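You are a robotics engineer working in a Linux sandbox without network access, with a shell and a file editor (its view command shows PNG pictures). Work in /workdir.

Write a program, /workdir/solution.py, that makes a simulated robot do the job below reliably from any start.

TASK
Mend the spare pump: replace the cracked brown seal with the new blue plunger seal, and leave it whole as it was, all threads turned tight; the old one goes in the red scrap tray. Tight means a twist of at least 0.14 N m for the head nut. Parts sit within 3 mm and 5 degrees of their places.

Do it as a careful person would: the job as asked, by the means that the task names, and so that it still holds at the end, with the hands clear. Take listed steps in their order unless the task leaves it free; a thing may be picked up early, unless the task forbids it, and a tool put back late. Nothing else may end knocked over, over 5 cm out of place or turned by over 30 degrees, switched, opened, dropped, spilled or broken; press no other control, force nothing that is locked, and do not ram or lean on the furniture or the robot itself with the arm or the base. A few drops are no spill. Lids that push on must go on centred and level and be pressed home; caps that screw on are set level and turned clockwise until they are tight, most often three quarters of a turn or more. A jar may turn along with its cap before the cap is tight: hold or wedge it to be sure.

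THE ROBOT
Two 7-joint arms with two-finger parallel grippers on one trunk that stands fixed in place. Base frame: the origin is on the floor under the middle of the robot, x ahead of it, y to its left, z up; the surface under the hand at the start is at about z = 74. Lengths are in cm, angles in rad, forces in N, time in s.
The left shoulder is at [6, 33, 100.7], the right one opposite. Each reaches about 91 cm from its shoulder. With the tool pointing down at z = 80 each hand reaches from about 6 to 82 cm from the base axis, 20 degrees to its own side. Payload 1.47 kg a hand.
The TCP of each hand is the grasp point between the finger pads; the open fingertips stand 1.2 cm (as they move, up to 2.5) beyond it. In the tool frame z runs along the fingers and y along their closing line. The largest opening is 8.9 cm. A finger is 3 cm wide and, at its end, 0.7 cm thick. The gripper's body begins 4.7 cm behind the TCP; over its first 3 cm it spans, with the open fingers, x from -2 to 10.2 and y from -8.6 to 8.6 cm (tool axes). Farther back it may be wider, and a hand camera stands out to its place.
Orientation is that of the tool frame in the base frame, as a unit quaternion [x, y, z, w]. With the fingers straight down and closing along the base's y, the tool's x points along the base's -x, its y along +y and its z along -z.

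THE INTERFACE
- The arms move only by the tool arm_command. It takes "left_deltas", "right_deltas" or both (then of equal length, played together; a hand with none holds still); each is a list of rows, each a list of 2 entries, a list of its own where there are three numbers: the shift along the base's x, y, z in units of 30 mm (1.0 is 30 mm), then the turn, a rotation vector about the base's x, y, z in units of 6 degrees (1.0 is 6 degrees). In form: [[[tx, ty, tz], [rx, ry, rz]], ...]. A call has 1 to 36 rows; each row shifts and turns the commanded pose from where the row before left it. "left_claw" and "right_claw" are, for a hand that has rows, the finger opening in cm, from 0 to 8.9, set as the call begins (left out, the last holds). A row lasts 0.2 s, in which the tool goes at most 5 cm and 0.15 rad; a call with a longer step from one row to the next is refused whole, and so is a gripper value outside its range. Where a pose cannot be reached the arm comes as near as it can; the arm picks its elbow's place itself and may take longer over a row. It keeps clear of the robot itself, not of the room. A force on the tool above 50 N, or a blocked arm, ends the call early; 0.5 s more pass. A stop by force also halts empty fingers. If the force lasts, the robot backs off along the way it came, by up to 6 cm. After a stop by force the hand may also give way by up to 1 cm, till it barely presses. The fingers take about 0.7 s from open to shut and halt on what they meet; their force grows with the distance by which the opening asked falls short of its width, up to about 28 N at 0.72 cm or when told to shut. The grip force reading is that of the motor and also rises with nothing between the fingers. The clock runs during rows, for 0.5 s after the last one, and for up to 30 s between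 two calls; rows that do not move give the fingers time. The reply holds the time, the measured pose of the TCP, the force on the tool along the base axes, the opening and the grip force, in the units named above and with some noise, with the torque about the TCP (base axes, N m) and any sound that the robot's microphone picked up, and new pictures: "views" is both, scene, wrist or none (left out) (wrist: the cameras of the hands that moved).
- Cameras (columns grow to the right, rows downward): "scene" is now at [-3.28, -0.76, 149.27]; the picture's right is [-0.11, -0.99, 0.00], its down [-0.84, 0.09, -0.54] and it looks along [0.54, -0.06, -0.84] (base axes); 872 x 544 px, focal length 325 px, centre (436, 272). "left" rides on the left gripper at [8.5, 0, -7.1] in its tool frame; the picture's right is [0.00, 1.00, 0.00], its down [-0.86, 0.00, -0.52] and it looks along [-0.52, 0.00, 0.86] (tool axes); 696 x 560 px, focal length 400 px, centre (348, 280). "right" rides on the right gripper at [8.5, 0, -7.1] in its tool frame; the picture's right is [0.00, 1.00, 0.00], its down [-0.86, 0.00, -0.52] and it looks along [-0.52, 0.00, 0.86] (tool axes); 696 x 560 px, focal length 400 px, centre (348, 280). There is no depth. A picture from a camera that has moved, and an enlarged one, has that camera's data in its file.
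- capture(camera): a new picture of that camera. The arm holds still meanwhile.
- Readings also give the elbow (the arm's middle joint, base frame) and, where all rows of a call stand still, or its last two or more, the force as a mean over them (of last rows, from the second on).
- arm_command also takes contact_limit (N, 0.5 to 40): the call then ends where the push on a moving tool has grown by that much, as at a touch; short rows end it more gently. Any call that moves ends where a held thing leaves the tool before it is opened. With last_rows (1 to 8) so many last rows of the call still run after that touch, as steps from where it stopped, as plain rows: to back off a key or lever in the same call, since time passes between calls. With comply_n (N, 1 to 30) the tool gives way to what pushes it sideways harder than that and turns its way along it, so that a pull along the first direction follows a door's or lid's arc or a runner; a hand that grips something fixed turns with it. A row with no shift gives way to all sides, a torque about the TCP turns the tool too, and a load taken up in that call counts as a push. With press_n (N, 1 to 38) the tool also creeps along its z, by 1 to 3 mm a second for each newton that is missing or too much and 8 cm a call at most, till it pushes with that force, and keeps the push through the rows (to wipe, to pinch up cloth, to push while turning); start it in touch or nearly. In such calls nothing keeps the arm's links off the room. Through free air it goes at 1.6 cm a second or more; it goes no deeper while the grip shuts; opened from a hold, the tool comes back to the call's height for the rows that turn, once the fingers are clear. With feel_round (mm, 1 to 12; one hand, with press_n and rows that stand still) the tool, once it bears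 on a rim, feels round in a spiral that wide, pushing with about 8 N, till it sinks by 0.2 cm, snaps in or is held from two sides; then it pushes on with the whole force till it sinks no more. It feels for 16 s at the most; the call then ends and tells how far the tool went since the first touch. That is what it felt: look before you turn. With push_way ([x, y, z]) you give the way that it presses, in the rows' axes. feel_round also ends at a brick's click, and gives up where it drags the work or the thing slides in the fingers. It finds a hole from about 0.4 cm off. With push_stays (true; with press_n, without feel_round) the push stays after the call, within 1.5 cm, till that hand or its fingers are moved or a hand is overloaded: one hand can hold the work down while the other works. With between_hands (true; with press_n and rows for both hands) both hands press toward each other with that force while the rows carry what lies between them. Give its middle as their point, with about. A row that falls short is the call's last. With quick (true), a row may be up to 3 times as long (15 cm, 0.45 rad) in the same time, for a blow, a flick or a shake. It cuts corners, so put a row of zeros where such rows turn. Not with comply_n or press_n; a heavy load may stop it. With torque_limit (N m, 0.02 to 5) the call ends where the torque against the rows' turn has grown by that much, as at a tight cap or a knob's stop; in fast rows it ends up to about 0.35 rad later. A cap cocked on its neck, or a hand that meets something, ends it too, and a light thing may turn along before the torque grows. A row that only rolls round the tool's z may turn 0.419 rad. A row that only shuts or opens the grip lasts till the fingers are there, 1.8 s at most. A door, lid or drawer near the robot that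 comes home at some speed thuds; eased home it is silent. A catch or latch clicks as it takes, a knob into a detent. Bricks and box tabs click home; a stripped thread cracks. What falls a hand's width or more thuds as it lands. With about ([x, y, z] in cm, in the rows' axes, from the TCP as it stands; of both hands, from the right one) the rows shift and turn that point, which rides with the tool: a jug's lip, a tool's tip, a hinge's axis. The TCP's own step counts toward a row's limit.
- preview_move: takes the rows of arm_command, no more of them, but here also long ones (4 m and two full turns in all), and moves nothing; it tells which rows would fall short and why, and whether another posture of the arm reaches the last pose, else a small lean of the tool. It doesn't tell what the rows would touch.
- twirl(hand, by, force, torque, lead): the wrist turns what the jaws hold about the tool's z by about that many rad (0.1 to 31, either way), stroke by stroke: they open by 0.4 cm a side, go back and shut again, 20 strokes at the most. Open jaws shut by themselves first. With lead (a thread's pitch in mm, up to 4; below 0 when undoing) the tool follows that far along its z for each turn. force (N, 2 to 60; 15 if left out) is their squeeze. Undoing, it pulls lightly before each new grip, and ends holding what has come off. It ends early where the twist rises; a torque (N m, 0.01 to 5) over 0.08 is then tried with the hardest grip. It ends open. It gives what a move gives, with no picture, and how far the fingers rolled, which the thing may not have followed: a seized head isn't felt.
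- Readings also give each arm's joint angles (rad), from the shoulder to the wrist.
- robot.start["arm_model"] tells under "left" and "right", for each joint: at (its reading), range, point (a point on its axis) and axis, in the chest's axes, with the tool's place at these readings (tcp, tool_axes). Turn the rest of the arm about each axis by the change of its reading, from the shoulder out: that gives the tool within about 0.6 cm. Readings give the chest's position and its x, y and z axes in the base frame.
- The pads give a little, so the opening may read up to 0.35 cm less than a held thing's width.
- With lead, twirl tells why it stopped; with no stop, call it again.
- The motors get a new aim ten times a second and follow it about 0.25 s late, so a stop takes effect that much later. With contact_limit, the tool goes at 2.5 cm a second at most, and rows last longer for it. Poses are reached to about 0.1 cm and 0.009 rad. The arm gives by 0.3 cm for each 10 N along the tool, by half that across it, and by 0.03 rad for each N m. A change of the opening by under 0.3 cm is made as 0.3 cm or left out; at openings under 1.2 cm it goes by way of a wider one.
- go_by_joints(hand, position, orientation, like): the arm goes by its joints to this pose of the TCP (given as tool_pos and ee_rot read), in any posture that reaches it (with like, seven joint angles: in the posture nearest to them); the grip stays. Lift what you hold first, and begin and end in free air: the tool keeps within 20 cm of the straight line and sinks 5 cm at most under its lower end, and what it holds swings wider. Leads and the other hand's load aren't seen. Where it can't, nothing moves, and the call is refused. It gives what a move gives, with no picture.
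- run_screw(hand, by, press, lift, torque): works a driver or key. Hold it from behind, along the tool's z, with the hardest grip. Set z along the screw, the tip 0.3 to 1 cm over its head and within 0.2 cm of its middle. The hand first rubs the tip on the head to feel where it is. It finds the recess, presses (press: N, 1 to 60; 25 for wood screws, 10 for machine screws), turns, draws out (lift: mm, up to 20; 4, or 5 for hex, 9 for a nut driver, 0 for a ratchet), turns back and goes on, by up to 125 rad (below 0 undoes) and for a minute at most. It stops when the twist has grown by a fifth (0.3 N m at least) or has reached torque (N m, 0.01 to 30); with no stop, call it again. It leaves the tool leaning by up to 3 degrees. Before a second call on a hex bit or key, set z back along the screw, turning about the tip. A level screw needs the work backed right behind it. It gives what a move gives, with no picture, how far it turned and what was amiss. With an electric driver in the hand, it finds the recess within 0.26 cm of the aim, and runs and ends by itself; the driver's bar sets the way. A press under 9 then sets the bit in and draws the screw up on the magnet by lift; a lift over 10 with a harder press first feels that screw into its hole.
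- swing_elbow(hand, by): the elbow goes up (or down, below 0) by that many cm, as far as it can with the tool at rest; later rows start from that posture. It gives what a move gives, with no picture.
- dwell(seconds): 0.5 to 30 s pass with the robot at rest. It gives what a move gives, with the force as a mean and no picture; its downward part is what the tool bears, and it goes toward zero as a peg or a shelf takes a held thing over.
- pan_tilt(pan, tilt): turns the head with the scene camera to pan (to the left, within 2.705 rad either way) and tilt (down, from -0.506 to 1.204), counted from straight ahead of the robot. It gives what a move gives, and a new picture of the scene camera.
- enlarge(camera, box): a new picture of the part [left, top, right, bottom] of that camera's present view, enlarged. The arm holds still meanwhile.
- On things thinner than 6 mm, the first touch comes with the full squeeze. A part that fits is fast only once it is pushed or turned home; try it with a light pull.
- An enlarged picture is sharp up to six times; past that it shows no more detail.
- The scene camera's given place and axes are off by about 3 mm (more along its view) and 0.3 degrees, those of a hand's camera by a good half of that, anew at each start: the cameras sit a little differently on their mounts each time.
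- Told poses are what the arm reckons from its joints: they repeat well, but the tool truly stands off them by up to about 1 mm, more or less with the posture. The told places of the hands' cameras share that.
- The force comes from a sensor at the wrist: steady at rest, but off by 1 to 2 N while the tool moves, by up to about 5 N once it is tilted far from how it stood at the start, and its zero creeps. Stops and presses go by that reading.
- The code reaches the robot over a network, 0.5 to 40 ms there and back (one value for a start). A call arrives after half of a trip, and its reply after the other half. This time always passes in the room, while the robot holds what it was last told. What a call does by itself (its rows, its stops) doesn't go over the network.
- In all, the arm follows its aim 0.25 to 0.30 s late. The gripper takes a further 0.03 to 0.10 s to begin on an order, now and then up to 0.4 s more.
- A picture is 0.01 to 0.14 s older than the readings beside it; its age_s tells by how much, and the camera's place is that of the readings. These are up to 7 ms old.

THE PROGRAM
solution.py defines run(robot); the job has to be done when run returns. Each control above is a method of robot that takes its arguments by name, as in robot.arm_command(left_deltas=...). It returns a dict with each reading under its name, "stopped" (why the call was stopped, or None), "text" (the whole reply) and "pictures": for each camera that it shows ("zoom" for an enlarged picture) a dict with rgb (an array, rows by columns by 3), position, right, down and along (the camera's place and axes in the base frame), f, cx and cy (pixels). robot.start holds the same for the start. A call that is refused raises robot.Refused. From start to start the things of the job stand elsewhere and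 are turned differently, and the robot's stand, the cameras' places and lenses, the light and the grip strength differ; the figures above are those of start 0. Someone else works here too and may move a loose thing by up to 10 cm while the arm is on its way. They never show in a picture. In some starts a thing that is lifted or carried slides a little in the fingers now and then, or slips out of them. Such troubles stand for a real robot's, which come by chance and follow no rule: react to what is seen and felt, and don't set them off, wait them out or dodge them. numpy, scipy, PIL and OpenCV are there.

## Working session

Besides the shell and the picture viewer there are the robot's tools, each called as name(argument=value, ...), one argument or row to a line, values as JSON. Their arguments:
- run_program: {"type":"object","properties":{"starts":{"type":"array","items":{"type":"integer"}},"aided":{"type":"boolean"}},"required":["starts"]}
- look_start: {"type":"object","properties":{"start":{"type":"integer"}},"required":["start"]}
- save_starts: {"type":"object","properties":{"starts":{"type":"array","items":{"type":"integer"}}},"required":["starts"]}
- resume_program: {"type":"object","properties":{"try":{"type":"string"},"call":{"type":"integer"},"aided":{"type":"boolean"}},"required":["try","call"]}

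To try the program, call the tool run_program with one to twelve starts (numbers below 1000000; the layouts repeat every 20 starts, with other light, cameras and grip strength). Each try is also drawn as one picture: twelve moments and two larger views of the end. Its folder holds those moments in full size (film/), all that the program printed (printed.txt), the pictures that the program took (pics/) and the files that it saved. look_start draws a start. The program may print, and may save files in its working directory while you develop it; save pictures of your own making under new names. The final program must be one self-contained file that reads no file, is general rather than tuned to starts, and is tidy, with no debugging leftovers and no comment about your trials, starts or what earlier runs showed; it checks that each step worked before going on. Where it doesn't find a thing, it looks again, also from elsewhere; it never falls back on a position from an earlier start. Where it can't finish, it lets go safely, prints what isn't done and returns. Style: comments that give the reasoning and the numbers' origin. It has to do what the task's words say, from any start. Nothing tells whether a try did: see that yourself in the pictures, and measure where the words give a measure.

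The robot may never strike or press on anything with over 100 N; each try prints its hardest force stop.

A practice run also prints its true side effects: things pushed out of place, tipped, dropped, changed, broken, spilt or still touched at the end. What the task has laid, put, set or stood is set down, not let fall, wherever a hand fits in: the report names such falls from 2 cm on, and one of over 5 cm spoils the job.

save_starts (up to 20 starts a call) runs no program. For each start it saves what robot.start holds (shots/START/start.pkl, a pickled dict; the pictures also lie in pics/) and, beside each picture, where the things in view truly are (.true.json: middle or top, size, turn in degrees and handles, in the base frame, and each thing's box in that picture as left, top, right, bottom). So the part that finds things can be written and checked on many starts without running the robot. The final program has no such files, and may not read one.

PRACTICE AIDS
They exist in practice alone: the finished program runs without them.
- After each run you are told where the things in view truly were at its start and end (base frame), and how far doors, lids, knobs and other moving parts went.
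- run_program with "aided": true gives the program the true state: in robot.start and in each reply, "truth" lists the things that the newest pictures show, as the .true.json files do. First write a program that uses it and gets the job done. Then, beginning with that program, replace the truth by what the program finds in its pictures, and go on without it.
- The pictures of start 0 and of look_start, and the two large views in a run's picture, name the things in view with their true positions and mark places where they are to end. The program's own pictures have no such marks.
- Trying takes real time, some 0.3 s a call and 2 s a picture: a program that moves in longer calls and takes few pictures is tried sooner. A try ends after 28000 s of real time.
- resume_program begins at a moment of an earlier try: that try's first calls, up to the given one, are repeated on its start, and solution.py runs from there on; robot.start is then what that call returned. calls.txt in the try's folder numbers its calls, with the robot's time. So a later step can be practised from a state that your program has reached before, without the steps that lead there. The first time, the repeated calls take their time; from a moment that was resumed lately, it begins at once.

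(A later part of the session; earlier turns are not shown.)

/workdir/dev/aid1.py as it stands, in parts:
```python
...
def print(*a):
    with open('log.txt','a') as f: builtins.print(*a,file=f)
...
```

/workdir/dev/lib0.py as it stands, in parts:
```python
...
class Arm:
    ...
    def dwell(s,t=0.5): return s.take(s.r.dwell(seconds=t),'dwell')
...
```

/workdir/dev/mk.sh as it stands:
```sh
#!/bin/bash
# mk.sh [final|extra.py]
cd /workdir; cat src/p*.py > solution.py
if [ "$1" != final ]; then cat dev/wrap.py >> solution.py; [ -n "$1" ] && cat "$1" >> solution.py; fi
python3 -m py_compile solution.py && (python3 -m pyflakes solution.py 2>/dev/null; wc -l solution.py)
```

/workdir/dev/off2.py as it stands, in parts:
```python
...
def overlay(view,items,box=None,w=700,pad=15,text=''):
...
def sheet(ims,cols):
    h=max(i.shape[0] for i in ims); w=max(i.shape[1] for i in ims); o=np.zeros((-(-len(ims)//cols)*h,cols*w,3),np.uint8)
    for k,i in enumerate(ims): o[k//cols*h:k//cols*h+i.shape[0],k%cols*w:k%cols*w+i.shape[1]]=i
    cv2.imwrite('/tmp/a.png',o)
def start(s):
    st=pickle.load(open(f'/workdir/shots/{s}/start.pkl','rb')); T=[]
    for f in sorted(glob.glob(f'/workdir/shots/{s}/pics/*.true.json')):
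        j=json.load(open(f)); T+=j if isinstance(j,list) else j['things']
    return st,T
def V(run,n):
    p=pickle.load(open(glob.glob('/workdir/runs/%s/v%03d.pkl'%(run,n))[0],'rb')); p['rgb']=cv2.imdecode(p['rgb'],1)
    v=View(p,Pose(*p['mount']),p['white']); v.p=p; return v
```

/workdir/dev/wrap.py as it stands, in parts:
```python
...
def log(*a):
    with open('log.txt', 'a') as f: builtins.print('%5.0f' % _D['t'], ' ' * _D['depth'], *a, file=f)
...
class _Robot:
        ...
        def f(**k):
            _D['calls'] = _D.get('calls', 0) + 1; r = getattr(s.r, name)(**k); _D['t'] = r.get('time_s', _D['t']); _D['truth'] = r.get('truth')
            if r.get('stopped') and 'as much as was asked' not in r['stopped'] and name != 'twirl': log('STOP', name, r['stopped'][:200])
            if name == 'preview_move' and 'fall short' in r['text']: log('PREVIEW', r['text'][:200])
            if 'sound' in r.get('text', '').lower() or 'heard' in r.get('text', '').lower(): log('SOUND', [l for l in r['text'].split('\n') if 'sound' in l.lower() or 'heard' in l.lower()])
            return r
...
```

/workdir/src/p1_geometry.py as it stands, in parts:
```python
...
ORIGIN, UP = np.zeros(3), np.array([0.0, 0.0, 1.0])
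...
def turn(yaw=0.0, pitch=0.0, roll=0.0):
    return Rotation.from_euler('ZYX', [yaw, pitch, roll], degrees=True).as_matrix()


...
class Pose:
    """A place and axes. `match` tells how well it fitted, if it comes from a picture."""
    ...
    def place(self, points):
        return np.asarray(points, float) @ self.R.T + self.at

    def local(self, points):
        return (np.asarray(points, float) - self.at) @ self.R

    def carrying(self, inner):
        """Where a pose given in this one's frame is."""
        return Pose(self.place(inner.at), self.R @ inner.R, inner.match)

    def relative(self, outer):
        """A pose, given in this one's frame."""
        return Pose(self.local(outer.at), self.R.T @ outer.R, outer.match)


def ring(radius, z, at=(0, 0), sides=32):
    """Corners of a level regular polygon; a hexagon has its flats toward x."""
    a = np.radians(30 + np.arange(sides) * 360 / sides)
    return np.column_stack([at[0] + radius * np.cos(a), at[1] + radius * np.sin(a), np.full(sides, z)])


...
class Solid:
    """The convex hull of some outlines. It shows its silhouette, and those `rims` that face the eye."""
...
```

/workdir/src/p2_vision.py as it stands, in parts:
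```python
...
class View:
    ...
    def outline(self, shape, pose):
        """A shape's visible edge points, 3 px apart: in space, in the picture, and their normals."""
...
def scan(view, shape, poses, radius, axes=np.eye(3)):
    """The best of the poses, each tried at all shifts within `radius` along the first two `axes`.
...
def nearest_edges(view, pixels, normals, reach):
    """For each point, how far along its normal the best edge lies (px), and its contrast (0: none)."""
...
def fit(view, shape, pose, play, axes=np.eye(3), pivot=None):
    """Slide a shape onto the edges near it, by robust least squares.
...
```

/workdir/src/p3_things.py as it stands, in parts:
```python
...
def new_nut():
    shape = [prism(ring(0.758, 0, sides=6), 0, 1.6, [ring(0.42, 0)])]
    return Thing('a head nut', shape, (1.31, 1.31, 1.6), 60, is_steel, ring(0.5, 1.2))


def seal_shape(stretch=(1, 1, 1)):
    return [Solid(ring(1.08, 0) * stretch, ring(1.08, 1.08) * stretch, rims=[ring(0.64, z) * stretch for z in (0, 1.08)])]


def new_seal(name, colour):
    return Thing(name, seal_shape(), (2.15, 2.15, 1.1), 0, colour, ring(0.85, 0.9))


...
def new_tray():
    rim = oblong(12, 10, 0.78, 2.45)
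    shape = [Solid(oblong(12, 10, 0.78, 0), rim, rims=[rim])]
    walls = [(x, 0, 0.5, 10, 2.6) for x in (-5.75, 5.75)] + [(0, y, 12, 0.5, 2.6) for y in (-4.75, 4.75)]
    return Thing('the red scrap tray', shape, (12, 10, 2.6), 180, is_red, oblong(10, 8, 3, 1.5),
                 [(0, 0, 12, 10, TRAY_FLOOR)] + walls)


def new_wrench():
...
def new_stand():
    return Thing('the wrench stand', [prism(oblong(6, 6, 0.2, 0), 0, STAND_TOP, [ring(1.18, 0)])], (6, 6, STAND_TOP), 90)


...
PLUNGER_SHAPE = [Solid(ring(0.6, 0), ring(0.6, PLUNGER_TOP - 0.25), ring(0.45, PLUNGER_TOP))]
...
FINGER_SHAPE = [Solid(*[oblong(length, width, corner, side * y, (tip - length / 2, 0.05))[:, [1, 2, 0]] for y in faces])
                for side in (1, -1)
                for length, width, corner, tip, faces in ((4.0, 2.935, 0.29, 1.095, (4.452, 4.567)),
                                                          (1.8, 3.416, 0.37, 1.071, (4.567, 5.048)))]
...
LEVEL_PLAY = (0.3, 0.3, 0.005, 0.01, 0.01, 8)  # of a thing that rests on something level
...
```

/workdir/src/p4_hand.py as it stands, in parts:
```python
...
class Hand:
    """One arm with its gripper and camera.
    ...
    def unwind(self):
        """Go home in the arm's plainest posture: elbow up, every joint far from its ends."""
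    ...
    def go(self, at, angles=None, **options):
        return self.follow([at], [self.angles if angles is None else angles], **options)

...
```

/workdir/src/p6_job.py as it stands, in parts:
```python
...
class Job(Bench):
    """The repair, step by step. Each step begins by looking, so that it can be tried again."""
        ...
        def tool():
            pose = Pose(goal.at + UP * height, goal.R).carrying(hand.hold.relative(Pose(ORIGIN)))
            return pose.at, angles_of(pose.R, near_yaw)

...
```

```bash
cd /workdir && grep -E "PL|RES|STOP| T |T2|!!" runs/027_start3/log.txt | sed 's/  */ /g' | cut -c1-220
```

```text
 466 PL 15 v2 P[61.58 12.83 81.8 ] y-87.5 t0.0 m0.87
 471 PL 60 v3 P[61.57 12.86 81.8 ] y-88.6 t0.0 m0.95
 476 PL 120 v4 P[61.54 12.79 81.8 ] y-89.4 t0.0 m0.81
 481 PL 165 v5 P[61.6 12.77 81.8 ] y-92.2 t0.0 m0.72
 487 PL 240 v6 P[61.58 12.78 81.8 ] y-87.7 t0.0 m0.66
 487 PLUNGER [61.55 12.8 ] [-0.03 -0.01 -0.01 -0.01 -0.03]
 549 RES 1.95 drop 0 0 hold [-0.03 0. 2.66] off [ 0.04 -0.03 -1.74] F [0.9 0.4 0.1] (1.99, 2.5) (v11 v12 v13 v14) [61.5, 12.8, 83.6]/13 [61.5, 12.8, 83.6]/13
 601 RES 1.95 drop 0.12 0 hold [-0.02 0. 2.74] off [ 0.07 0.06 -1.71] F [0.9 0.8 0.1] (1.96, 3.5) (v17 v18 v19 v20) [61.5, 12.7, 83.7]/22 [61.5, 12.7, 83.7]/22
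 654 RES 1.95 drop -0.12 0 hold [0.02 0. 2.84] off [-0.14 0.01 -1.82] F [1. 0.3 0.6] (1.96, 1.9) (v23 v24 v25 v26) [61.5, 12.9, 82.3]/0 [61.5, 12.9, 82.3]/0
 708 RES 1.95 drop 0 0.12 hold [0.02 0. 2.83] off [-0.03 0.1 -1.8 ] F [1. 0.3 0.3] (1.96, 3.1) (v29 v30 v31 v32) [61.5, 12.9, 82.3]/0 [61.5, 12.9, 82.3]/0
 758 STOP arm_command stopped in row 9 (left hand): the held thing left the tool; the commanded pose is now the measured one
 758 T the blue seal slipped out of the fingers
 762 RES 1.95 push 0 0 hold [0.01 0. 2.7 ] off [-0.03 0.08 -1. ] F [1.1 0.1 0.5] (2.13, 6.8) (v35 v36 v37 v38) [61.5, 12.9, 82.3]/0 [61.5, 12.9, 82.3]/0
 813 STOP arm_command stopped in row 8 (left hand): the held thing left the tool; the commanded pose is now the measured one
 813 T the blue seal slipped out of the fingers
 817 RES 1.95 push 0.1 0 hold [0.01 0. 2.69] off [ 0.08 0.06 -1.44] F [0. 0.5 0.9] (2.06, 7.6) (v41 v42 v43 v44) [61.5, 12.7, 83.7]/21 [61.5, 12.7, 83.7]/21
 873 RES 1.95 push -0.1 0 hold [-0.01 0. 2.75] off [-0.13 0.03 -0.19] F [0.1 0.4 2.1] (2.17, 5.3) (v47 v48 v49 v50) [61.5, 12.9, 82.3]/0 [61.5, 12.9, 82.3]/0
 927 RES 1.95 drop 0.18 0 hold [0.02 0. 2.81] off [ 0.19 -0.05 -1.88] F [ 0.7 -0.5 1. ] (1.96, 3.7) (v53 v54 v55 v56) [60.8, 11.9, 82.8]/90 [60.8, 11.9, 82.8]/90
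 1009 RES 1.95 drop -0.18 0 hold [0.04 0. 2.74] off [-0.18 -0.01 -1.8 ] F [ 0.2 -0.4 0.1] (1.89, 3.3) (v61 v62 v63 v64) [61.5, 12.9, 82.3]/0 [61.5, 12.9, 82.3]/0
```

```bash
cd /workdir
ls runs/026_start3/v*.pkl | tail -9; cat > /tmp/o1.py <<'E'
exec(open('dev/off2.py').read())
ims=[]
for n in (22,23,24,25,26,27):
    try: v=V('026_start3',n)
    except Exception: continue
    ims.append(overlay(v,[],0,w=520,text='v%d'%n))
sheet(ims,3)
E
python3 /tmp/o1.py
```

```text
runs/026_start3/v020.pkl
runs/026_start3/v021.pkl
runs/026_start3/v022.pkl
runs/026_start3/v023.pkl
runs/026_start3/v024.pkl
runs/026_start3/v025.pkl
runs/026_start3/v026.pkl
runs/026_start3/v027.pkl
runs/026_start3/v028.pkl
```

View /tmp/a.png

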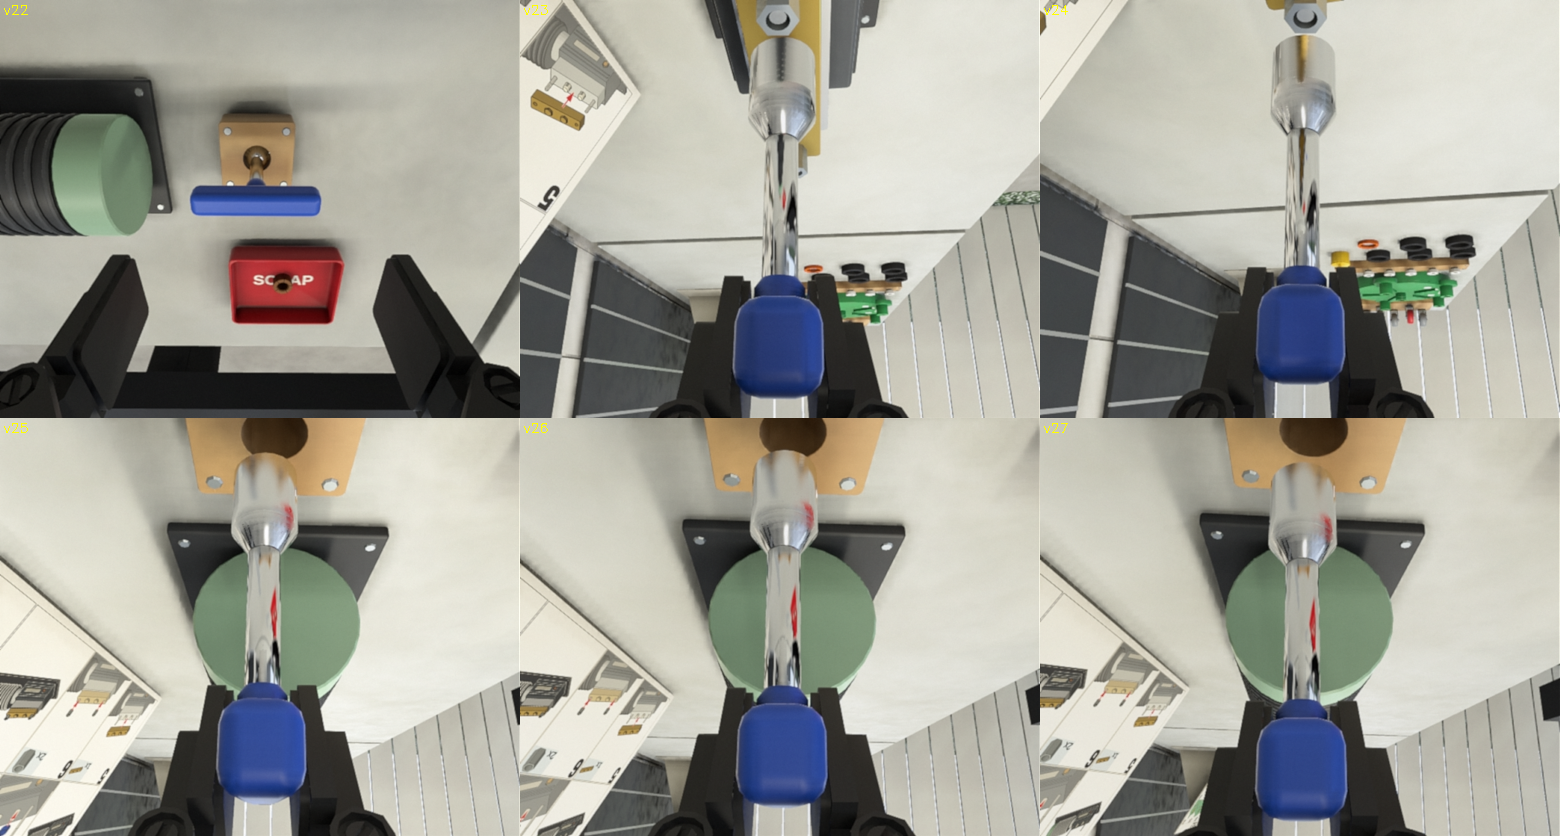

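```bash
cd /workdir && cat > /tmp/o1.py <<'E'
exec(open('dev/off2.py').read())
ims=[]
st=new_stand(); w=new_wrench()
v=V('026_start3',22); print(v.p['mount'][0], Rotation.from_matrix(v.p['mount'][1]).as_rotvec(degrees=True))
print([(x['name'],x.get('centre'),x.get('size'),x.get('tilt')) for x in v.p['truth'] if 'wrench' in x['name']])
g=Pose([62.3,-17.9,74],turn(90))
for play in (LEVEL_PLAY,(.3,.3,.5,.01,.01,8)):
    p=fit(v,st.shape,scan(v,st.shape,[g],1),play); print(p.at,p.yaw,p.match); ims.append(overlay(v,[(st.shape,p)],w=500))
p=fit(v,w.shape[:1],scan(v,w.shape[:1],[Pose([62.1,-18,74.4],turn(90))],.5),(.2,.2,.005,.01,.01,3)); print(p.at,p.match); ims.append(overlay(v,[(w.shape,p)],w=500))
for n in (25,27):
    v=V('026_start3',n)
    p=fit(v,st.shape,scan(v,st.shape,[g],1),LEVEL_PLAY); print(n,p.at,p.yaw,p.match)
    h=v.p['hands'][1]; q=Pose(h[1],h[2]).carrying(Pose(*h[4]))
    ims.append(overlay(v,[(st.shape,p),(w.shape,q)],[150,0,550,560],w=400))
sheet(ims,3)
E
python3 /tmp/o1.py
```

```text
[-0.11  0.09  0.14] [ 0.14 -0.18 -0.02]
[('tee socket wrench', [62.0, -18.0, 79.5], [8.0, 2.2, 10.3], 0)]
[ 62.31 -17.91  74.  ] 90.11879443414692 0.7508417508417509
[ 62.27 -17.92  73.85] 90.16113875469237 0.7432432432432432
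[ 62.31 -17.82  74.4 ] 0.42857142857142855
25 [ 62.32 -18.23  74.  ] 90.0113690678496 0.5616797900262467
27 [ 62.31 -18.2   74.  ] 90.01622505736496 0.5657894736842105
```

View /tmp/a.png

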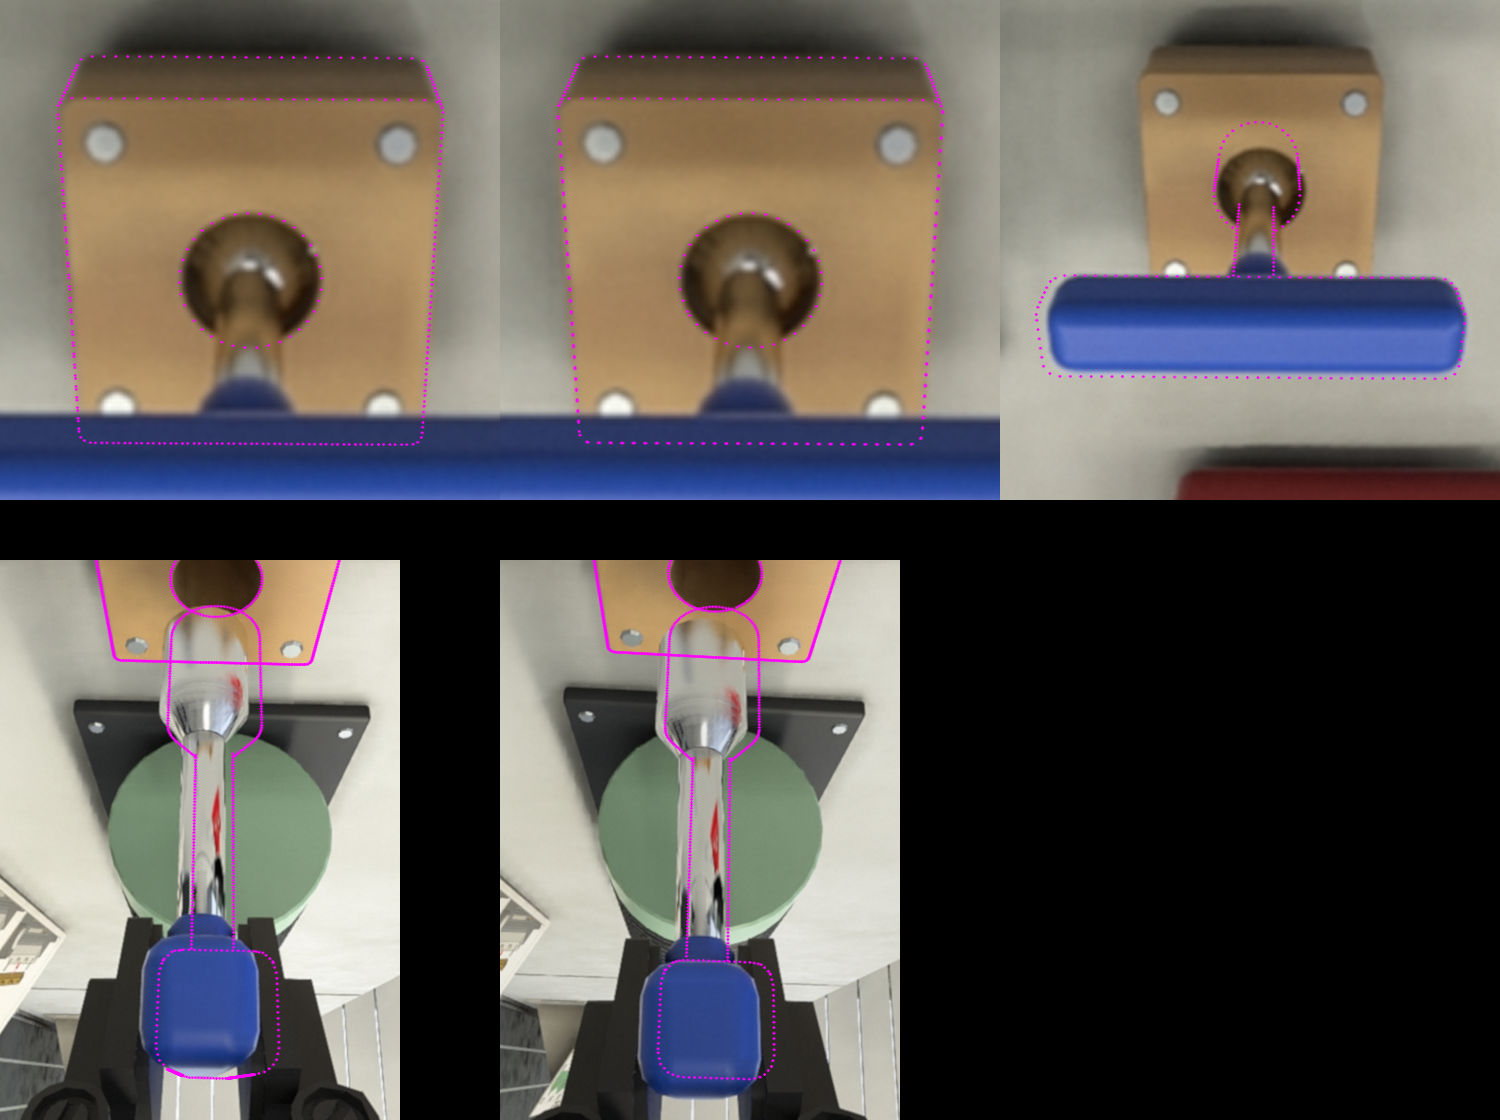

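```bash
cd /workdir && cat > /tmp/o1.py <<'E'
exec(open('dev/off2.py').read())
ims=[]
v=V('026_start3',22); print(v.f,v.centre,v.camera.at,v.p['hands'][1][1:4])
t=new_tray(); p=fit(v,t.shape,scan(v,t.shape,[Pose([46,-21,74],turn(90))],1),LEVEL_PLAY); print('tray',p.at,p.match); ims.append(overlay(v,[(t.shape,p)],w=500))
s=new_seal('b',is_brown); p=fit(v,s.shape,scan(v,s.shape,[Pose([46.2,-20.9,74.4])],1),LEVEL_PLAY); print('seal',p.at,p.match)
nut=new_nut()
for n,y in ((23,9.4),(24,20.6)):
    v=V('026_start3',n); print(v.f, [(x['name'],x.get('centre'),x.get('yaw')) for x in v.p['truth'] if 'nut' in x['name'] or 'wrench' in x['name']])
    p=fit(v,nut.shape,scan(v,nut.shape,[Pose([61.5,y,87],turn(a)) for a in range(0,60,10)],.6),LEVEL_PLAY); print('nut',p.at,p.yaw,p.match); ims.append(overlay(v,[(nut.shape,p)],w=500))
for r in ('023_start3','023_start8','022_start0'):
  for n in range(1,5):
    v=V(r,n)
    if v.rgb.shape[1]==696 and np.allclose(v.p['mount'][0],0):
        side=min(v.p['hands'],key=lambda h:norm(h[1]-v.camera.at)); tool=Pose(side[1],side[2]); eye,axes=v.camera.at,v.camera.R
        g=[Pose(tool.at+d*axes[:,2],tool.R) for d in np.arange(-.6,.61,.15)]
        seen=fit(v,FINGER_SHAPE,scan(v,FINGER_SHAPE,g,.6,axes),(.5,.5,.5,.17,.17,.17),axes,eye)
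        m=v.camera.relative(tool.carrying(seen.relative(v.camera))); print(r,n,side[0],side[3],v.f,m.at,Rotation.from_matrix(m.R).as_rotvec(degrees=True),seen.match)
        if r=='023_start3' : ims.append(overlay(v,[(FINGER_SHAPE,seen)],[0,280,696,560],w=1500))
a=ims[:3]; sheet(a,3); x=cv2.imread('/tmp/a.png'); cv2.imwrite('/tmp/a.png',np.vstack([x,ims[3]]))
E
python3 /tmp/o1.py
```

```text
400.0 [347.5 279.5] [ 71.31 -18.18 100.03] (array([ 62.86, -18.31,  92.93]), array([[ 1.  ,  0.01,  0.01],
       [ 0.01, -1.  ,  0.  ],
       [ 0.01,  0.  , -1.  ]]), 8.89)
tray [ 46.33 -21.03  74.  ] 0.4590643274853801
seal [ 46.62 -20.84  74.4 ] 0.96
575.8 [('head nut', [61.5, 20.6, 87.8], 80.0), ('head nut', [61.5, 9.4, 87.8], -95.0), ('tee socket wrench', [61.4, 9.1, 95.8], -95.0)]
nut [61.78  9.16 87.  ] 25.362857345634552 0.971830985915493
564.2 [('head nut', [61.5, 20.6, 87.8], 80.0), ('tee socket wrench', [61.5, 20.4, 95.5], -100.0)]
nut [61.75 20.31 87.  ] 19.96088941805415 0.8759124087591241
023_start3 1 right 8.89 400.0 [-0.11  0.09  0.14] [ 0.14 -0.18 -0.02] 0.6224256292906178
023_start3 3 left 8.89 400.0 [-0.09 -0.22  0.38] [0.06 0.07 0.11] 0.6649616368286445
023_start8 1 right 8.88 400.0 [ 0.12 -0.18  0.36] [ 0.17  0.02 -0.06] 0.6541353383458647
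023_start8 3 left 8.88 400.0 [-0.2   0.01  0.25] [-0.01 -0.09  0.18] 0.648960739030023
022_start0 1 right 8.87 400.0 [-0.01 -0.   -0.14] [ 0.04 -0.12  0.02] 0.5868544600938967
022_start0 3 left 8.87 400.0 [0.13 0.04 0.14] [0.13 0.03 0.11] 0.6314553990610329
```

View /tmp/a.png

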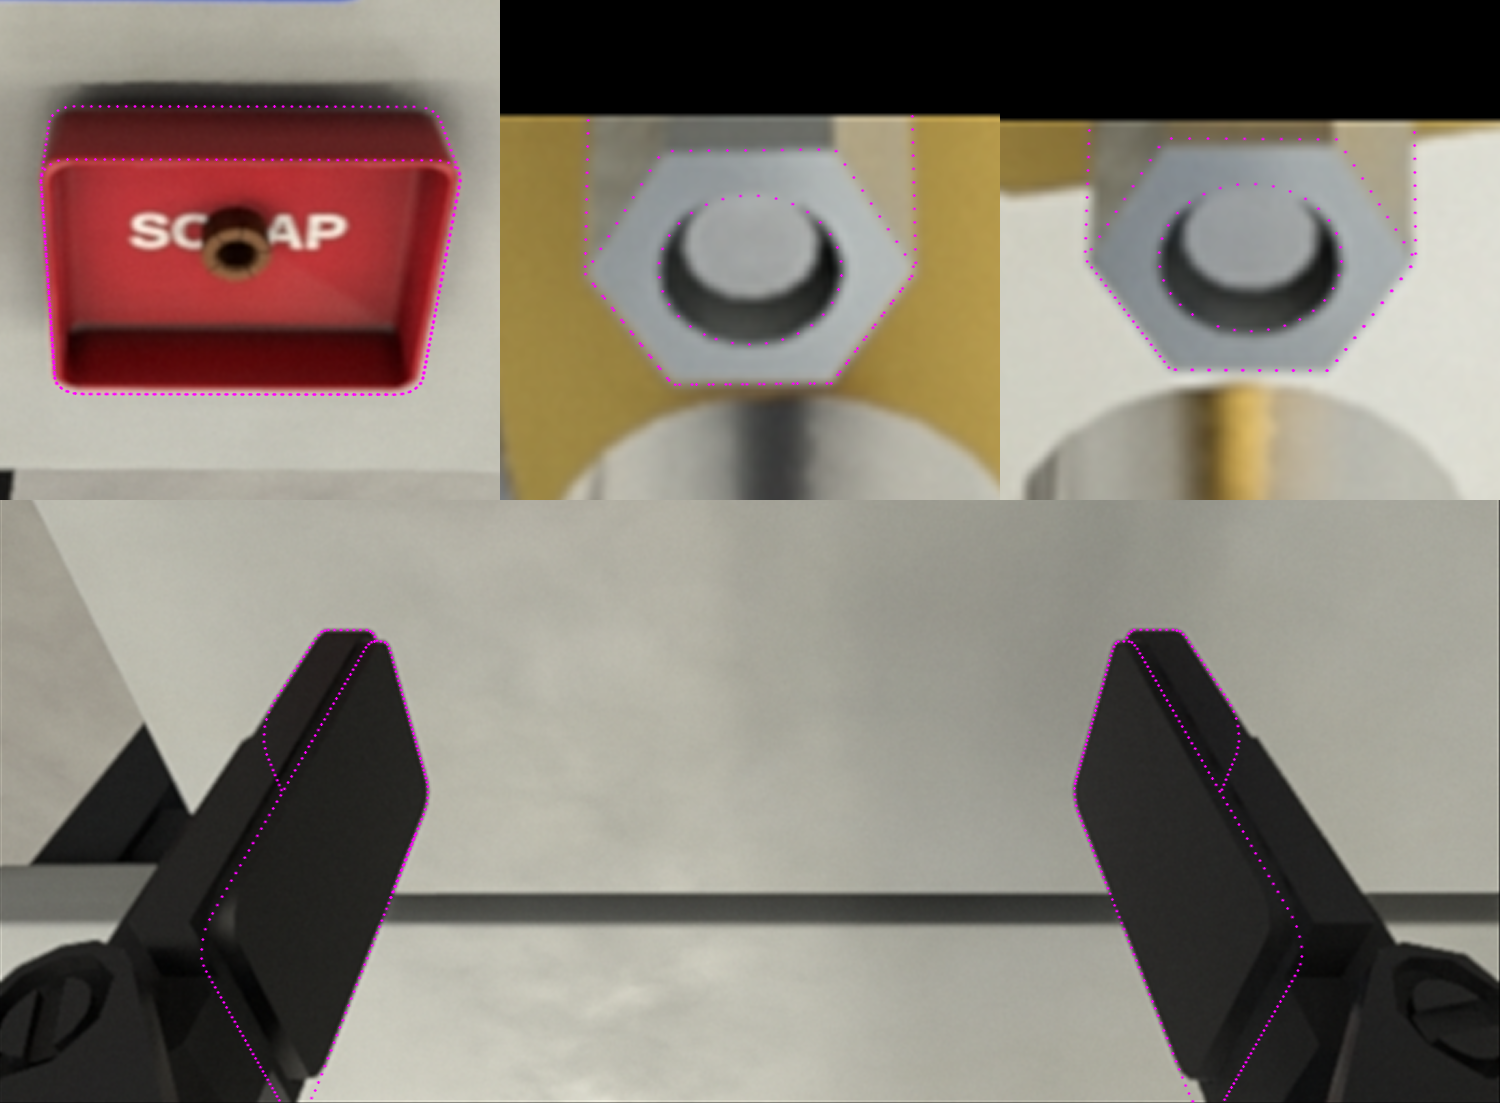

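```bash
cd /workdir && cat > /tmp/o1.py <<'E'
exec(open('dev/off2.py').read())
v=V('026_start3',22); h=v.p['hands'][1]; tool=Pose(h[1],h[2])
eye,axes=v.camera.at,v.camera.R
seen=fit(v,FINGER_SHAPE,tool,(.5,.5,.5,.17,.17,.17),axes,eye); print(tool.local(seen.at),seen.match)
for r,n in (('023_start3',1),('026_start3',22),('026_start3',23),('026_start3',25)):
    v=V(r,n); h=v.p['hands'][1]; tool=Pose(h[1],h[2]); told=Pose(v.p['position'],np.array([v.p['right'],v.p['down'],v.p['along']]).T)
    rel=tool.relative(told); print(r,n,rel.at.round(3),rel.R.round(4).tolist(), v.centre, v.f)
E
python3 /tmp/o1.py; grep -n "see \|stack_on\|nut_on\|seal_on\|find_wrench" runs/023_start8/log.txt runs/022_start0/log.txt runs/023_start3/log.txt | sed 's/  */ /g' | cut -c1-170
```

```text
[ 0.1  -0.04  0.01] 0.4138755980861244
023_start3 1 [ 8.44  0.11 -7.12] [[0.0001, -0.8556, -0.5177], [1.0, -0.0007, 0.0014], [-0.0016, -0.5177, 0.8556]] [347.5 279.5] 400.0
026_start3 22 [ 8.64  0.05 -7.12] [[0.0003, -0.8561, -0.5169], [1.0, 0.0003, 0.0001], [0.0, -0.5168, 0.856]] [347.5 279.5] 400.0
026_start3 23 [ 8.49 -0.13 -7.16] [[-0.0, -0.8557, -0.5174], [1.0, 0.0002, -0.0003], [0.0005, -0.5176, 0.8556]] [345.3 323.4] 575.8
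026_start3 25 [ 8.48 -0.12 -7.15] [[0.0003, -0.8563, -0.5165], [1.0001, 0.0013, -0.0016], [0.002, -0.5165, 0.8564]] [348.9 312.3] 570.5
runs/023_start8/log.txt:5: 23 see v5 blue 60 -> True P[60.18 5.37 74. ] y-2.3 t0.0 m0.97 ERR [-0.02 0.17 0.05] yaw -0 tilt 0
runs/023_start8/log.txt:8: 26 stack_on_pump -> P[51.51 -0. 81.8 ] y-90.0 t0.0 m0.84 
runs/023_start8/log.txt:11: 29 nut_on 0 -> P[51.45 5.63 86.93] y29.6 t0.0 m0.91 
runs/023_start8/log.txt:22: 216 nut_on 1 -> P[51.45 -5.57 86.99] y29.7 t0.0 m0.95 
runs/023_start8/log.txt:33: 413 stack_on_pump -> P[51.51 -0.02 81.78] y-90.0 t0.4 m0.90 
runs/023_start8/log.txt:42: 441 seal_on L brown -2.10 -> None 
runs/023_start8/log.txt:43: 445 seal_on L brown 2.10 -> P[51.4 -2.2 81.96] y0.0 t1.8 m0.69 
runs/023_start8/log.txt:46: 449 seal_on L brown 2.10 -> P[51.4 -2.19 81.99] y0.0 t1.9 m0.70 
runs/023_start8/log.txt:50: 462 see v13 tray -> True P[ 32.71 -31.79 74.02] y60.1 t0.0 m0.76 ERR [0.01 0.01 0.02] yaw 0 tilt 0
runs/023_start8/log.txt:53: 471 see v14 tray -> True P[ 32.7 -31.78 74.02] y60.1 t0.0 m0.92 ERR [-0. 0.02 0.02] yaw 0 tilt 0
runs/023_start8/log.txt:54: 471 see v14 brown -> True P[ 32.75 -31.78 74.42] y-4.9 t0.0 m0.82 ERR [-0.05 -0.08 0.07] yaw 0 tilt 0
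runs/022_start0/log.txt:5: 23 stack_on_pump -> P[56.48 14.95 81.76] y-89.8 t0.4 m0.81 
runs/022_start0/log.txt:7: 27 nut_on 0 -> P[56.53 20.61 86.96] y29.8 t0.0 m0.91 
runs/022_start0/log.txt:17: 216 nut_on 1 -> P[56.55 9.41 86.99] y30.0 t0.0 m0.97 
runs/022_start0/log.txt:27: 406 stack_on_pump -> P[56.51 14.95 81.78] y-89.9 t0.5 m0.87 
runs/022_start0/log.txt:35: 435 seal_on L brown -2.10 -> None 
runs/022_start0/log.txt:36: 439 seal_on L brown 2.10 -> P[56.47 12.79 81.99] y0.0 t2.0 m0.65 
runs/022_start0/log.txt:38: 442 seal_on L brown 2.10 -> P[56.47 12.79 82. ] y0.0 t2.0 m0.72 
runs/022_start0/log.txt:42: 455 see v12 tray -> True P[ 39.86 -14.16 74. ] y9.2 t0.0 m0.74 ERR [ 0.06 0.04 -0. ] yaw 0 tilt 0
runs/022_start0/log.txt:45: 465 see v13 tray -> True P[ 39.86 -14.19 74. ] y9.2 t0.0 m0.84 ERR [0.06 0.01 0. ] yaw 0 tilt 0
runs/022_start0/log.txt:46: 465 see v13 brown -> True P[ 40. -14.09 74.4 ] y2.8 t0.0 m0.88 ERR [-0. 0.01 0.05] yaw -0 tilt 0
runs/022_start0/log.txt:50: 470 see v14 blue -> True P[39.6 17.79 74. ] y0.7 t0.0 m0.92 ERR [ 0. -0.01 0.05] yaw 0 tilt 0
runs/022_start0/log.txt:61: 498 see v16 blue -> True P[39.33 8.07 74. ] y2.0 t0.0 m0.76 ERR [ 0.03 -0.03 0.05] yaw 0 tilt 0
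runs/022_start0/log.txt:62: 500 see v17 blue -> True P[39.33 8.1 74. ] y1.2 t0.0 m0.86 ERR [ 0.03 -0. 0.05] yaw 0 tilt 0
runs/022_start0/log.txt:68: 532 seal_on L blue 2.10 -> None 
runs/022_start0/log.txt:72: 537 seal_on L blue 2.10 -> None 
runs/022_start0/log.txt:75: 541 see v21 blue -> False P[56.49 12.85 81.8 ] y-89.8 t0.0 m0.00 ERR [-0.11 0.05 -1.35] yaw 0 tilt 22
runs/022_start0/log.txt:77: 545 see v22 blue 60 -> True P[56.91 12.52 83.7 ] y-1.6 t0.0 m0.67 ERR [ 0.31 -0.28 0.55] yaw 0 tilt 22
runs/022_start0/log.txt:78: 550 see v23 blue -> True P[56.68 12.4 83.7 ] y-2.1 t0.0 m0.53 ERR [ 0.08 -0.4 0.55] yaw 0 tilt 22
runs/022_start0/log.txt:85: 562 seal_on L blue 2.10 -> None 
runs/022_start0/log.txt:88: 566 see v25 blue -> True P[56.66 12.31 83.7 ] y4.0 t0.0 m0.50 ERR [ 0.06 -0.49 0.55] yaw -0 tilt 22
runs/023_start3/log.txt:6: 22 stack_on_pump -> P[61.55 14.84 81.79] y-90.0 t0.0 m0.82 
runs/023_start3/log.txt:9: 26 nut_on 0 -> P[61.53 20.52 86.96] y29.7 t0.0 m0.92 
runs/023_start3/log.txt:20: 213 nut_on 1 -> P[61.54 9.31 87.01] y30.0 t0.0 m0.98 
runs/023_start3/log.txt:31: 402 stack_on_pump -> P[61.53 14.83 81.78] y-90.0 t0.4 m0.85 
runs/023_start3/log.txt:40: 429 seal_on L brown -2.10 -> None 
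runs/023_start3/log.txt:41: 433 seal_on L brown 2.10 -> P[61.5 12.71 81.97] y0.0 t1.5 m0.63 
runs/023_start3/log.txt:44: 437 seal_on L brown 2.10 -> P[61.48 12.71 82.01] y-0.0 t1.0 m0.70 
runs/023_start3/log.txt:48: 450 see v12 tray -> True P[ 46.03 -21.08 74.02] y90.0 t0.0 m0.74 ERR [ 0.03 -0.08 0.02] yaw -0 tilt 0
runs/023_start3/log.txt:51: 460 see v13 tray -> True P[ 46.08 -21.13 74. ] y90.0 t0.0 m0.88 ERR [ 0.08 -0.03 0. ] yaw 0 tilt 0
runs/023_start3/log.txt:52: 460 see v13 brown -> True P[ 46.19 -21.01 74.4 ] y2.8 t0.0 m0.75 ERR [-0.01 -0.11 0.05] yaw -0 tilt 0
```

```bash
cd /workdir && cat > /tmp/x.py <<'E'
def steps(self): return [('x',self.x)]
def x(self):
    for hand in self.hands: hand.unwind()
    hand=self.hands[1]
    def rep(tag):
        a=hand.tool
        out=[]
        for k in range(3):
            r=self.robot.capture(camera='right'); p=r['pictures']['right']
            t=Pose(r['right_tool_pos'],Rotation.from_quat(r['right_ee_rot']).as_matrix()) if 'right_tool_pos' in r else a
            out.append('t%.1f tool-prev %s cam %s'%(r.get('time_s',0),(t.at-a.at).round(2),t.local(p['position']).round(2)))
            if k==1: self.robot.dwell(seconds=1)
        log(tag,'aim-prev',(hand.aim-a.at).round(2),' | '.join(out), 'keys' if 'right_tool_pos' in r else 'nokeys')
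    for at,ang in (([52,-35,90],[270,0,0]),([62,-18,93],[180,0,0]),([62,-18,95],[90,40,0]),([61,9,101],[85,40,0]),([61,9,100],[85,40,0]),([45,-15,95],[180,0,0])):
        hand.go(np.array(at,float),np.array(ang,float)); rep(str(at))
Job.x=x; Job.steps=steps; Job.insist=lambda s,f: f()
E
dev/mk.sh /tmp/x.py
```

```text
1528 solution.py
```

run_program(
  starts=[3],
)

```text
start 3: the program ran to its end; ended at 38 s after 39 calls; force stops 0; side effects: none; picture: runs/028_start3/film.png
truly, at the start (base frame, cm): blue plunger seal middle [50.8, 8.1, 74.5], turned 165.0 degrees; seal case middle [61.5, 15.0, 83.4], turned -90.0 degrees; brass pump head middle [61.5, 15.0, 86.2], turned -90.0 degrees; head nut middle [61.5, 20.6, 87.8], turned -90.0 degrees; head nut middle [61.5, 9.4, 87.8], turned -90.0 degrees; red scrap tray top [46.0, -21.0, 74.4], turned -90.0 degrees; tee socket wrench middle [62.0, -18.0, 79.5], turned -90.0 degrees; red scrap tray middle [46.0, -21.0, 75.3], turned -90.0 degrees
truly, at the end (base frame, cm): blue plunger seal middle [50.8, 8.1, 74.5], turned 165.0 degrees; seal case middle [61.5, 15.0, 83.4], turned -90.0 degrees; brass pump head middle [61.5, 15.0, 86.2], turned -90.0 degrees; head nut middle [61.5, 20.6, 87.8], turned -90.0 degrees; head nut middle [61.5, 9.4, 87.8], turned -90.0 degrees; red scrap tray top [46.0, -21.0, 74.4], turned -90.0 degrees
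The pump is mended.
```

```bash
cd /workdir && cat runs/028_start3/log.txt | sed 's/  */ /g; s/\[ /[/g'; grep -n "tool_pos" -m3 -A0 runs/028_start3/calls.txt | head; ls runs/028_start3 | head -20
```

```text
 10 [52, -35, 90] aim-prev [0.01 0.02 0.05] t0.0 tool-prev [0. 0. 0.] cam [8.47 0.1 -7.14] | t0.0 tool-prev [0. 0. 0.] cam [8.46 0.1 -7.14] | t0.0 tool-prev [0. 0. 0.] cam [8.46 0.09 -7.13] nokeys
 15 [62, -18, 93] aim-prev [0. -0.03 0. ] t0.0 tool-prev [0. 0. 0.] cam [8.63 0.05 -7.18] | t0.0 tool-prev [0. 0. 0.] cam [8.63 0.05 -7.18] | t0.0 tool-prev [0. 0. 0.] cam [8.63 0.06 -7.2 ] nokeys
 20 [62, -18, 95] aim-prev [0.03 0. -0.04] t0.0 tool-prev [0. 0. 0.] cam [8.52 -0.12 -7.15] | t0.0 tool-prev [0. 0. 0.] cam [8.52 -0.12 -7.15] | t0.0 tool-prev [0. 0. 0.] cam [8.51 -0.13 -7.14] nokeys
 25 [61, 9, 101] aim-prev [0.04 0.01 -0.05] t0.0 tool-prev [0. 0. 0.] cam [8.49 -0.13 -7.15] | t0.0 tool-prev [0. 0. 0.] cam [8.49 -0.13 -7.15] | t0.0 tool-prev [0. 0. 0.] cam [8.48 -0.12 -7.16] nokeys
 28 [61, 9, 100] aim-prev [0.06 0.03 0. ] t0.0 tool-prev [0. 0. 0.] cam [8.47 -0.11 -7.16] | t0.0 tool-prev [0. 0. 0.] cam [8.46 -0.11 -7.16] | t0.0 tool-prev [0. 0. 0.] cam [8.45 -0.11 -7.16] nokeys
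 33 [45, -15, 95] aim-prev [-0.02 -0.02 0.03] t0.0 tool-prev [0. 0. 0.] cam [8.63 0.02 -7.16] | t0.0 tool-prev [0. 0. 0.] cam [8.63 0.01 -7.16] | t0.0 tool-prev [0. 0. 0.] cam [8.64 0. -7.16] nokeys
 38 END cpu 1
calls.txt
film
film.png
log.txt
pics
printed.txt
solution.py
```

```bash
cd /workdir && cat > /tmp/o1.py <<'E'
exec(open('dev/off2.py').read())
np.set_printoptions(precision=3)
st,T=start(3); print(st['left_ee_rot'],st['left_tool_pos'],{k:v for k,v in st['pictures']['left'].items() if k!='rgb'})
def told(v): return Pose(v.p['position'],np.array([v.p['right'],v.p['down'],v.p['along']]).T)
def calib(r,n,i):
    v=V(r,n); h=v.p['hands'][i]; tool=Pose(h[1],h[2]); eye,axes=v.camera.at,v.camera.R
    g=[Pose(tool.at+d*axes[:,2],tool.R) for d in np.arange(-.6,.61,.15)]
    seen=fit(v,FINGER_SHAPE,scan(v,FINGER_SHAPE,g,.6,axes),(.5,.5,.5,.17,.17,.17),axes,eye)
    print('quat',Rotation.from_matrix(tool.R).as_quat().round(5), v.p['right'],v.p['position'])
    return seen.relative(v.camera)
eyeL=calib('023_start3',3,0); eyeR=calib('023_start3',1,1)
def W(r,n,i):
    v=V(r,n); h=v.p['hands'][i]; v.tool=Pose(h[1],h[2]); c=told(v).at-v.tool.place([8.5,0,-7.1]); v.camera=v.tool.carrying([eyeL,eyeR][i]); v.c=c; return v
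seat=Pose([61.55,12.8,81.8])
for n in range(2,7):
    v=W('027_start3',n,0); p=fit(v,PLUNGER_SHAPE,scan(v,PLUNGER_SHAPE,[seat],.3),LEVEL_PLAY); print(n,p.at,p.match,'c',v.c)
s=new_stand(); g=Pose([62.1,-18,74],turn(90))
for n in (22,25,27):
    v=W('026_start3',n,1); p=fit(v,s.shape,scan(v,s.shape,[g],1),LEVEL_PLAY); print('stand',n,p.at,p.match,v.c)
nut=new_nut()
for n,y in ((23,9.4),(24,20.6)):
    v=W('026_start3',n,1); p=fit(v,nut.shape,scan(v,nut.shape,[Pose([61.5,y,87],turn(a)) for a in range(0,60,10)],.6),LEVEL_PLAY); print('nut',p.at,p.match)
v=W('026_start3',22,1); b=new_seal('b',is_brown); p=fit(v,b.shape,scan(v,b.shape,[Pose([46.2,-20.9,74.4])],1),LEVEL_PLAY); print('seal',p.at,p.match)
sh=seal_shape((1.03,.92,1))
for n in (11,12,17,18,23,24,29,30,35,36,41,42,47,48,53,54):
    v=W('027_start3',n,0); hold=Pose(*v.p['hands'][0][4]); e=v.tool.carrying(hold)
    p=fit(v,sh,scan(v,sh,[e],.5,v.tool.R),(0.2,0.2,0.005,0.5,2,2),v.tool.R,e.place(UP*.55)); print(n,hold.at,v.tool.local(p.at)-hold.at,'%.2f'%p.match)
E
python3 /tmp/o1.py
```

```text
[0.0, 1.0, 0.0, 0.0] [31.97, 22.64, 117.31] {'position': array([ 23.51,  22.57, 124.49]), 'right': array([ 0.001,  1.   , -0.001]), 'down': array([ 0.855, -0.   ,  0.518]), 'along': array([ 0.518, -0.001, -0.855]), 'f': 400.0, 'cx': 348.0, 'cy': 280.0, 'age_s': 0.031}
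quat [-0.707  0.708  0.001 -0.001] [-1.     0.002  0.002] [54.44 26.24 95.16]
quat [0.707 0.708 0.    0.001] [1.    0.002 0.003] [ 53.76 -16.6   95.1 ]
2 [61.48  12.883 81.802] 0.9580838323353293 c [ 0.02  -0.075  0.088]
3 [61.525 12.854 81.802] 0.963855421686747 c [ 0.05  -0.04   0.052]
4 [61.519 12.847 81.801] 0.7636363636363637 c [ 0.038 -0.1    0.038]
5 [61.538 12.877 81.801] 0.7485029940119761 c [ 0.084 -0.096  0.047]
6 [61.529 12.925 81.801] 0.6904761904761905 c [ 0.045 -0.072  0.073]
stand 22 [ 62.083 -18.011  74.   ] 0.7373737373737373 [ 0.143 -0.048  0.019]
stand 25 [ 62.022 -18.148  73.998] 0.599476439790576 [ 0.119 -0.018  0.055]
stand 27 [ 62.018 -18.137  73.997] 0.7068062827225131 [0.097 0.007 0.044]
nut [61.505  9.26  87.   ] 0.971830985915493
nut [61.51  20.477 86.999] 0.9343065693430657
seal [ 46.362 -20.945  74.4  ] 0.98
11 [-0.032  0.     2.66 ] [ 0.027  0.003 -0.005] 0.60
12 [-0.032  0.     2.66 ] [ 0.022  0.005 -0.003] 0.60
17 [-0.019  0.     2.74 ] [ 0.081 -0.015  0.003] 0.54
18 [-0.019  0.     2.74 ] [0.072 0.02  0.001] 0.46
23 [0.015 0.    2.84 ] [ 0.1    0.028 -0.001] 0.45
24 [0.015 0.    2.84 ] [ 0.339  0.002 -0.003] 0.44
29 [0.02 0.   2.83] [ 0.105 -0.013  0.003] 0.55
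30 [0.02 0.   2.83] [ 0.103 -0.015  0.001] 0.42
35 [0.008 0.    2.7  ] [ 0.09  -0.021  0.002] 0.48
36 [0.008 0.    2.7  ] [0.085 0.022 0.002] 0.47
41 [0.01 0.   2.69] [ 0.137  0.03  -0.   ] 0.45
42 [0.01 0.   2.69] [0.134 0.025 0.002] 0.34
47 [-0.009  0.     2.75 ] [ 0.08  -0.019  0.003] 0.49
48 [-0.009  0.     2.75 ] [0.074 0.021 0.001] 0.37
53 [0.017 0.    2.81 ] [ 0.098 -0.019  0.001] 0.48
54 [0.017 0.    2.81 ] [ 0.093 -0.022  0.001] 0.46
```

```bash
cd /workdir
cat > /tmp/o2.py <<'E'
exec(open('/tmp/o1.py').read().split("seat=Pose")[0])
from scipy.optimize import minimize
def shape(r,h,ch,cf,bore,sx,sy,dy=0):
    S=np.array([sx,sy,1]); 
    return [Solid(ring(r-cf,0)*S,ring(r,cf)*S,ring(r,h-ch)*S,ring(r-ch,h)*S,rims=[ring(bore,h)*S])]
def score(v,sh,p):
    pts,px,n=v.outline(sh,p); g,c=nearest_edges(v,px,n,4); return np.mean((c>0)*np.exp(-.5*(g/1.5)**2))
held=[]
for n in (11,17,23,29,35,41,47,53):
    v=W('027_start3',n,0); hold=Pose(*v.p['hands'][0][4]); held.append((v,v.tool.carrying(hold),v.p['hands'][0][3]))
print([h[2] for h in held])
ims=[]
def best(v,sh,e): 
    p=fit(v,sh,scan(v,sh,[e],.2,v.tool.R),(0.2,0.2,0.005,0.1,.1,.1),v.tool.R,e.place(UP*.55)); return p
for r,h,ch,cf,bore,sx,sy in [(1.08,1.08,0,0,.64,1.03,.92),(1.08,1.08,.06,.06,.64,1.03,.92),(1.08,1.08,.06,.06,.64,1.0,.92),(1.08,1.08,.06,.06,.64,1.0,.9),(1.1,1.1,.08,.08,.64,1.0,.89),(1.08,1.0,.06,.06,.64,1.03,.91)]:
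    sh=shape(r,h,max(ch,1e-3),max(cf,1e-3),bore,sx,sy); P=[best(v,sh,e) for v,e,o in held]
    print(r,h,ch,cf,bore,sx,sy,'match %.2f'%np.mean([p.match for p in P]),np.array([(v.tool.local(p.at)-v.tool.local(e.at))[0] for p,(v,e,o) in zip(P,held)]))
    if len(ims)<3 and ch: ims.append(overlay(held[3][0],[(sh,P[3])],w=500))
sh=shape(1.08,1.08,.06,.06,.7,1,1)
for n in (26,32,38):
    v=W('027_start3',n,0); e=Pose([61.52,12.87,81.8]); p=fit(v,sh,scan(v,sh,[e],.2),LEVEL_PLAY); print(p.at,p.match); ims.append(overlay(v,[(sh,p)],w=500))
sheet(ims,3)
E
python3 /tmp/o2.py
```

```text
[0.0, 1.0, 0.0, 0.0] [31.97, 22.64, 117.31] {'position': array([ 23.51,  22.57, 124.49]), 'right': array([ 0.001,  1.   , -0.001]), 'down': array([ 0.855, -0.   ,  0.518]), 'along': array([ 0.518, -0.001, -0.855]), 'f': 400.0, 'cx': 348.0, 'cy': 280.0, 'age_s': 0.031}
quat [-0.707  0.708  0.001 -0.001] [-1.     0.002  0.002] [54.44 26.24 95.16]
quat [0.707 0.708 0.    0.001] [1.    0.002 0.003] [ 53.76 -16.6   95.1 ]
[1.99, 1.96, 1.99, 1.96, 1.96, 1.89, 1.96, 1.96]
1.08 1.08 0 0 0.64 1.03 0.92 match 0.46 [0.025 0.076 0.098 0.101 0.09  0.13  0.08  0.09 ]
1.08 1.08 0.06 0.06 0.64 1.03 0.92 match 0.43 [0.016 0.015 0.066 0.04  0.06  0.079 0.018 0.061]
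1.08 1.08 0.06 0.06 0.64 1.0 0.92 match 0.38 [0.042 0.078 0.119 0.102 0.09  0.129 0.079 0.099]
1.08 1.08 0.06 0.06 0.64 1.0 0.9 match 0.46 [0.047 0.086 0.116 0.108 0.094 0.136 0.083 0.097]
1.1 1.1 0.08 0.08 0.64 1.0 0.89 match 0.45 [0.08  0.083 0.152 0.104 0.089 0.133 0.077 0.091]
1.08 1.0 0.06 0.06 0.64 1.03 0.91 match 0.45 [0.012 0.057 0.068 0.075 0.061 0.102 0.049 0.064]
[61.465 12.796 81.8  ] 0.37681159420289856
[61.503 12.803 81.801] 0.32753623188405795
[61.503 12.799 81.801] 0.3430232558139535
```

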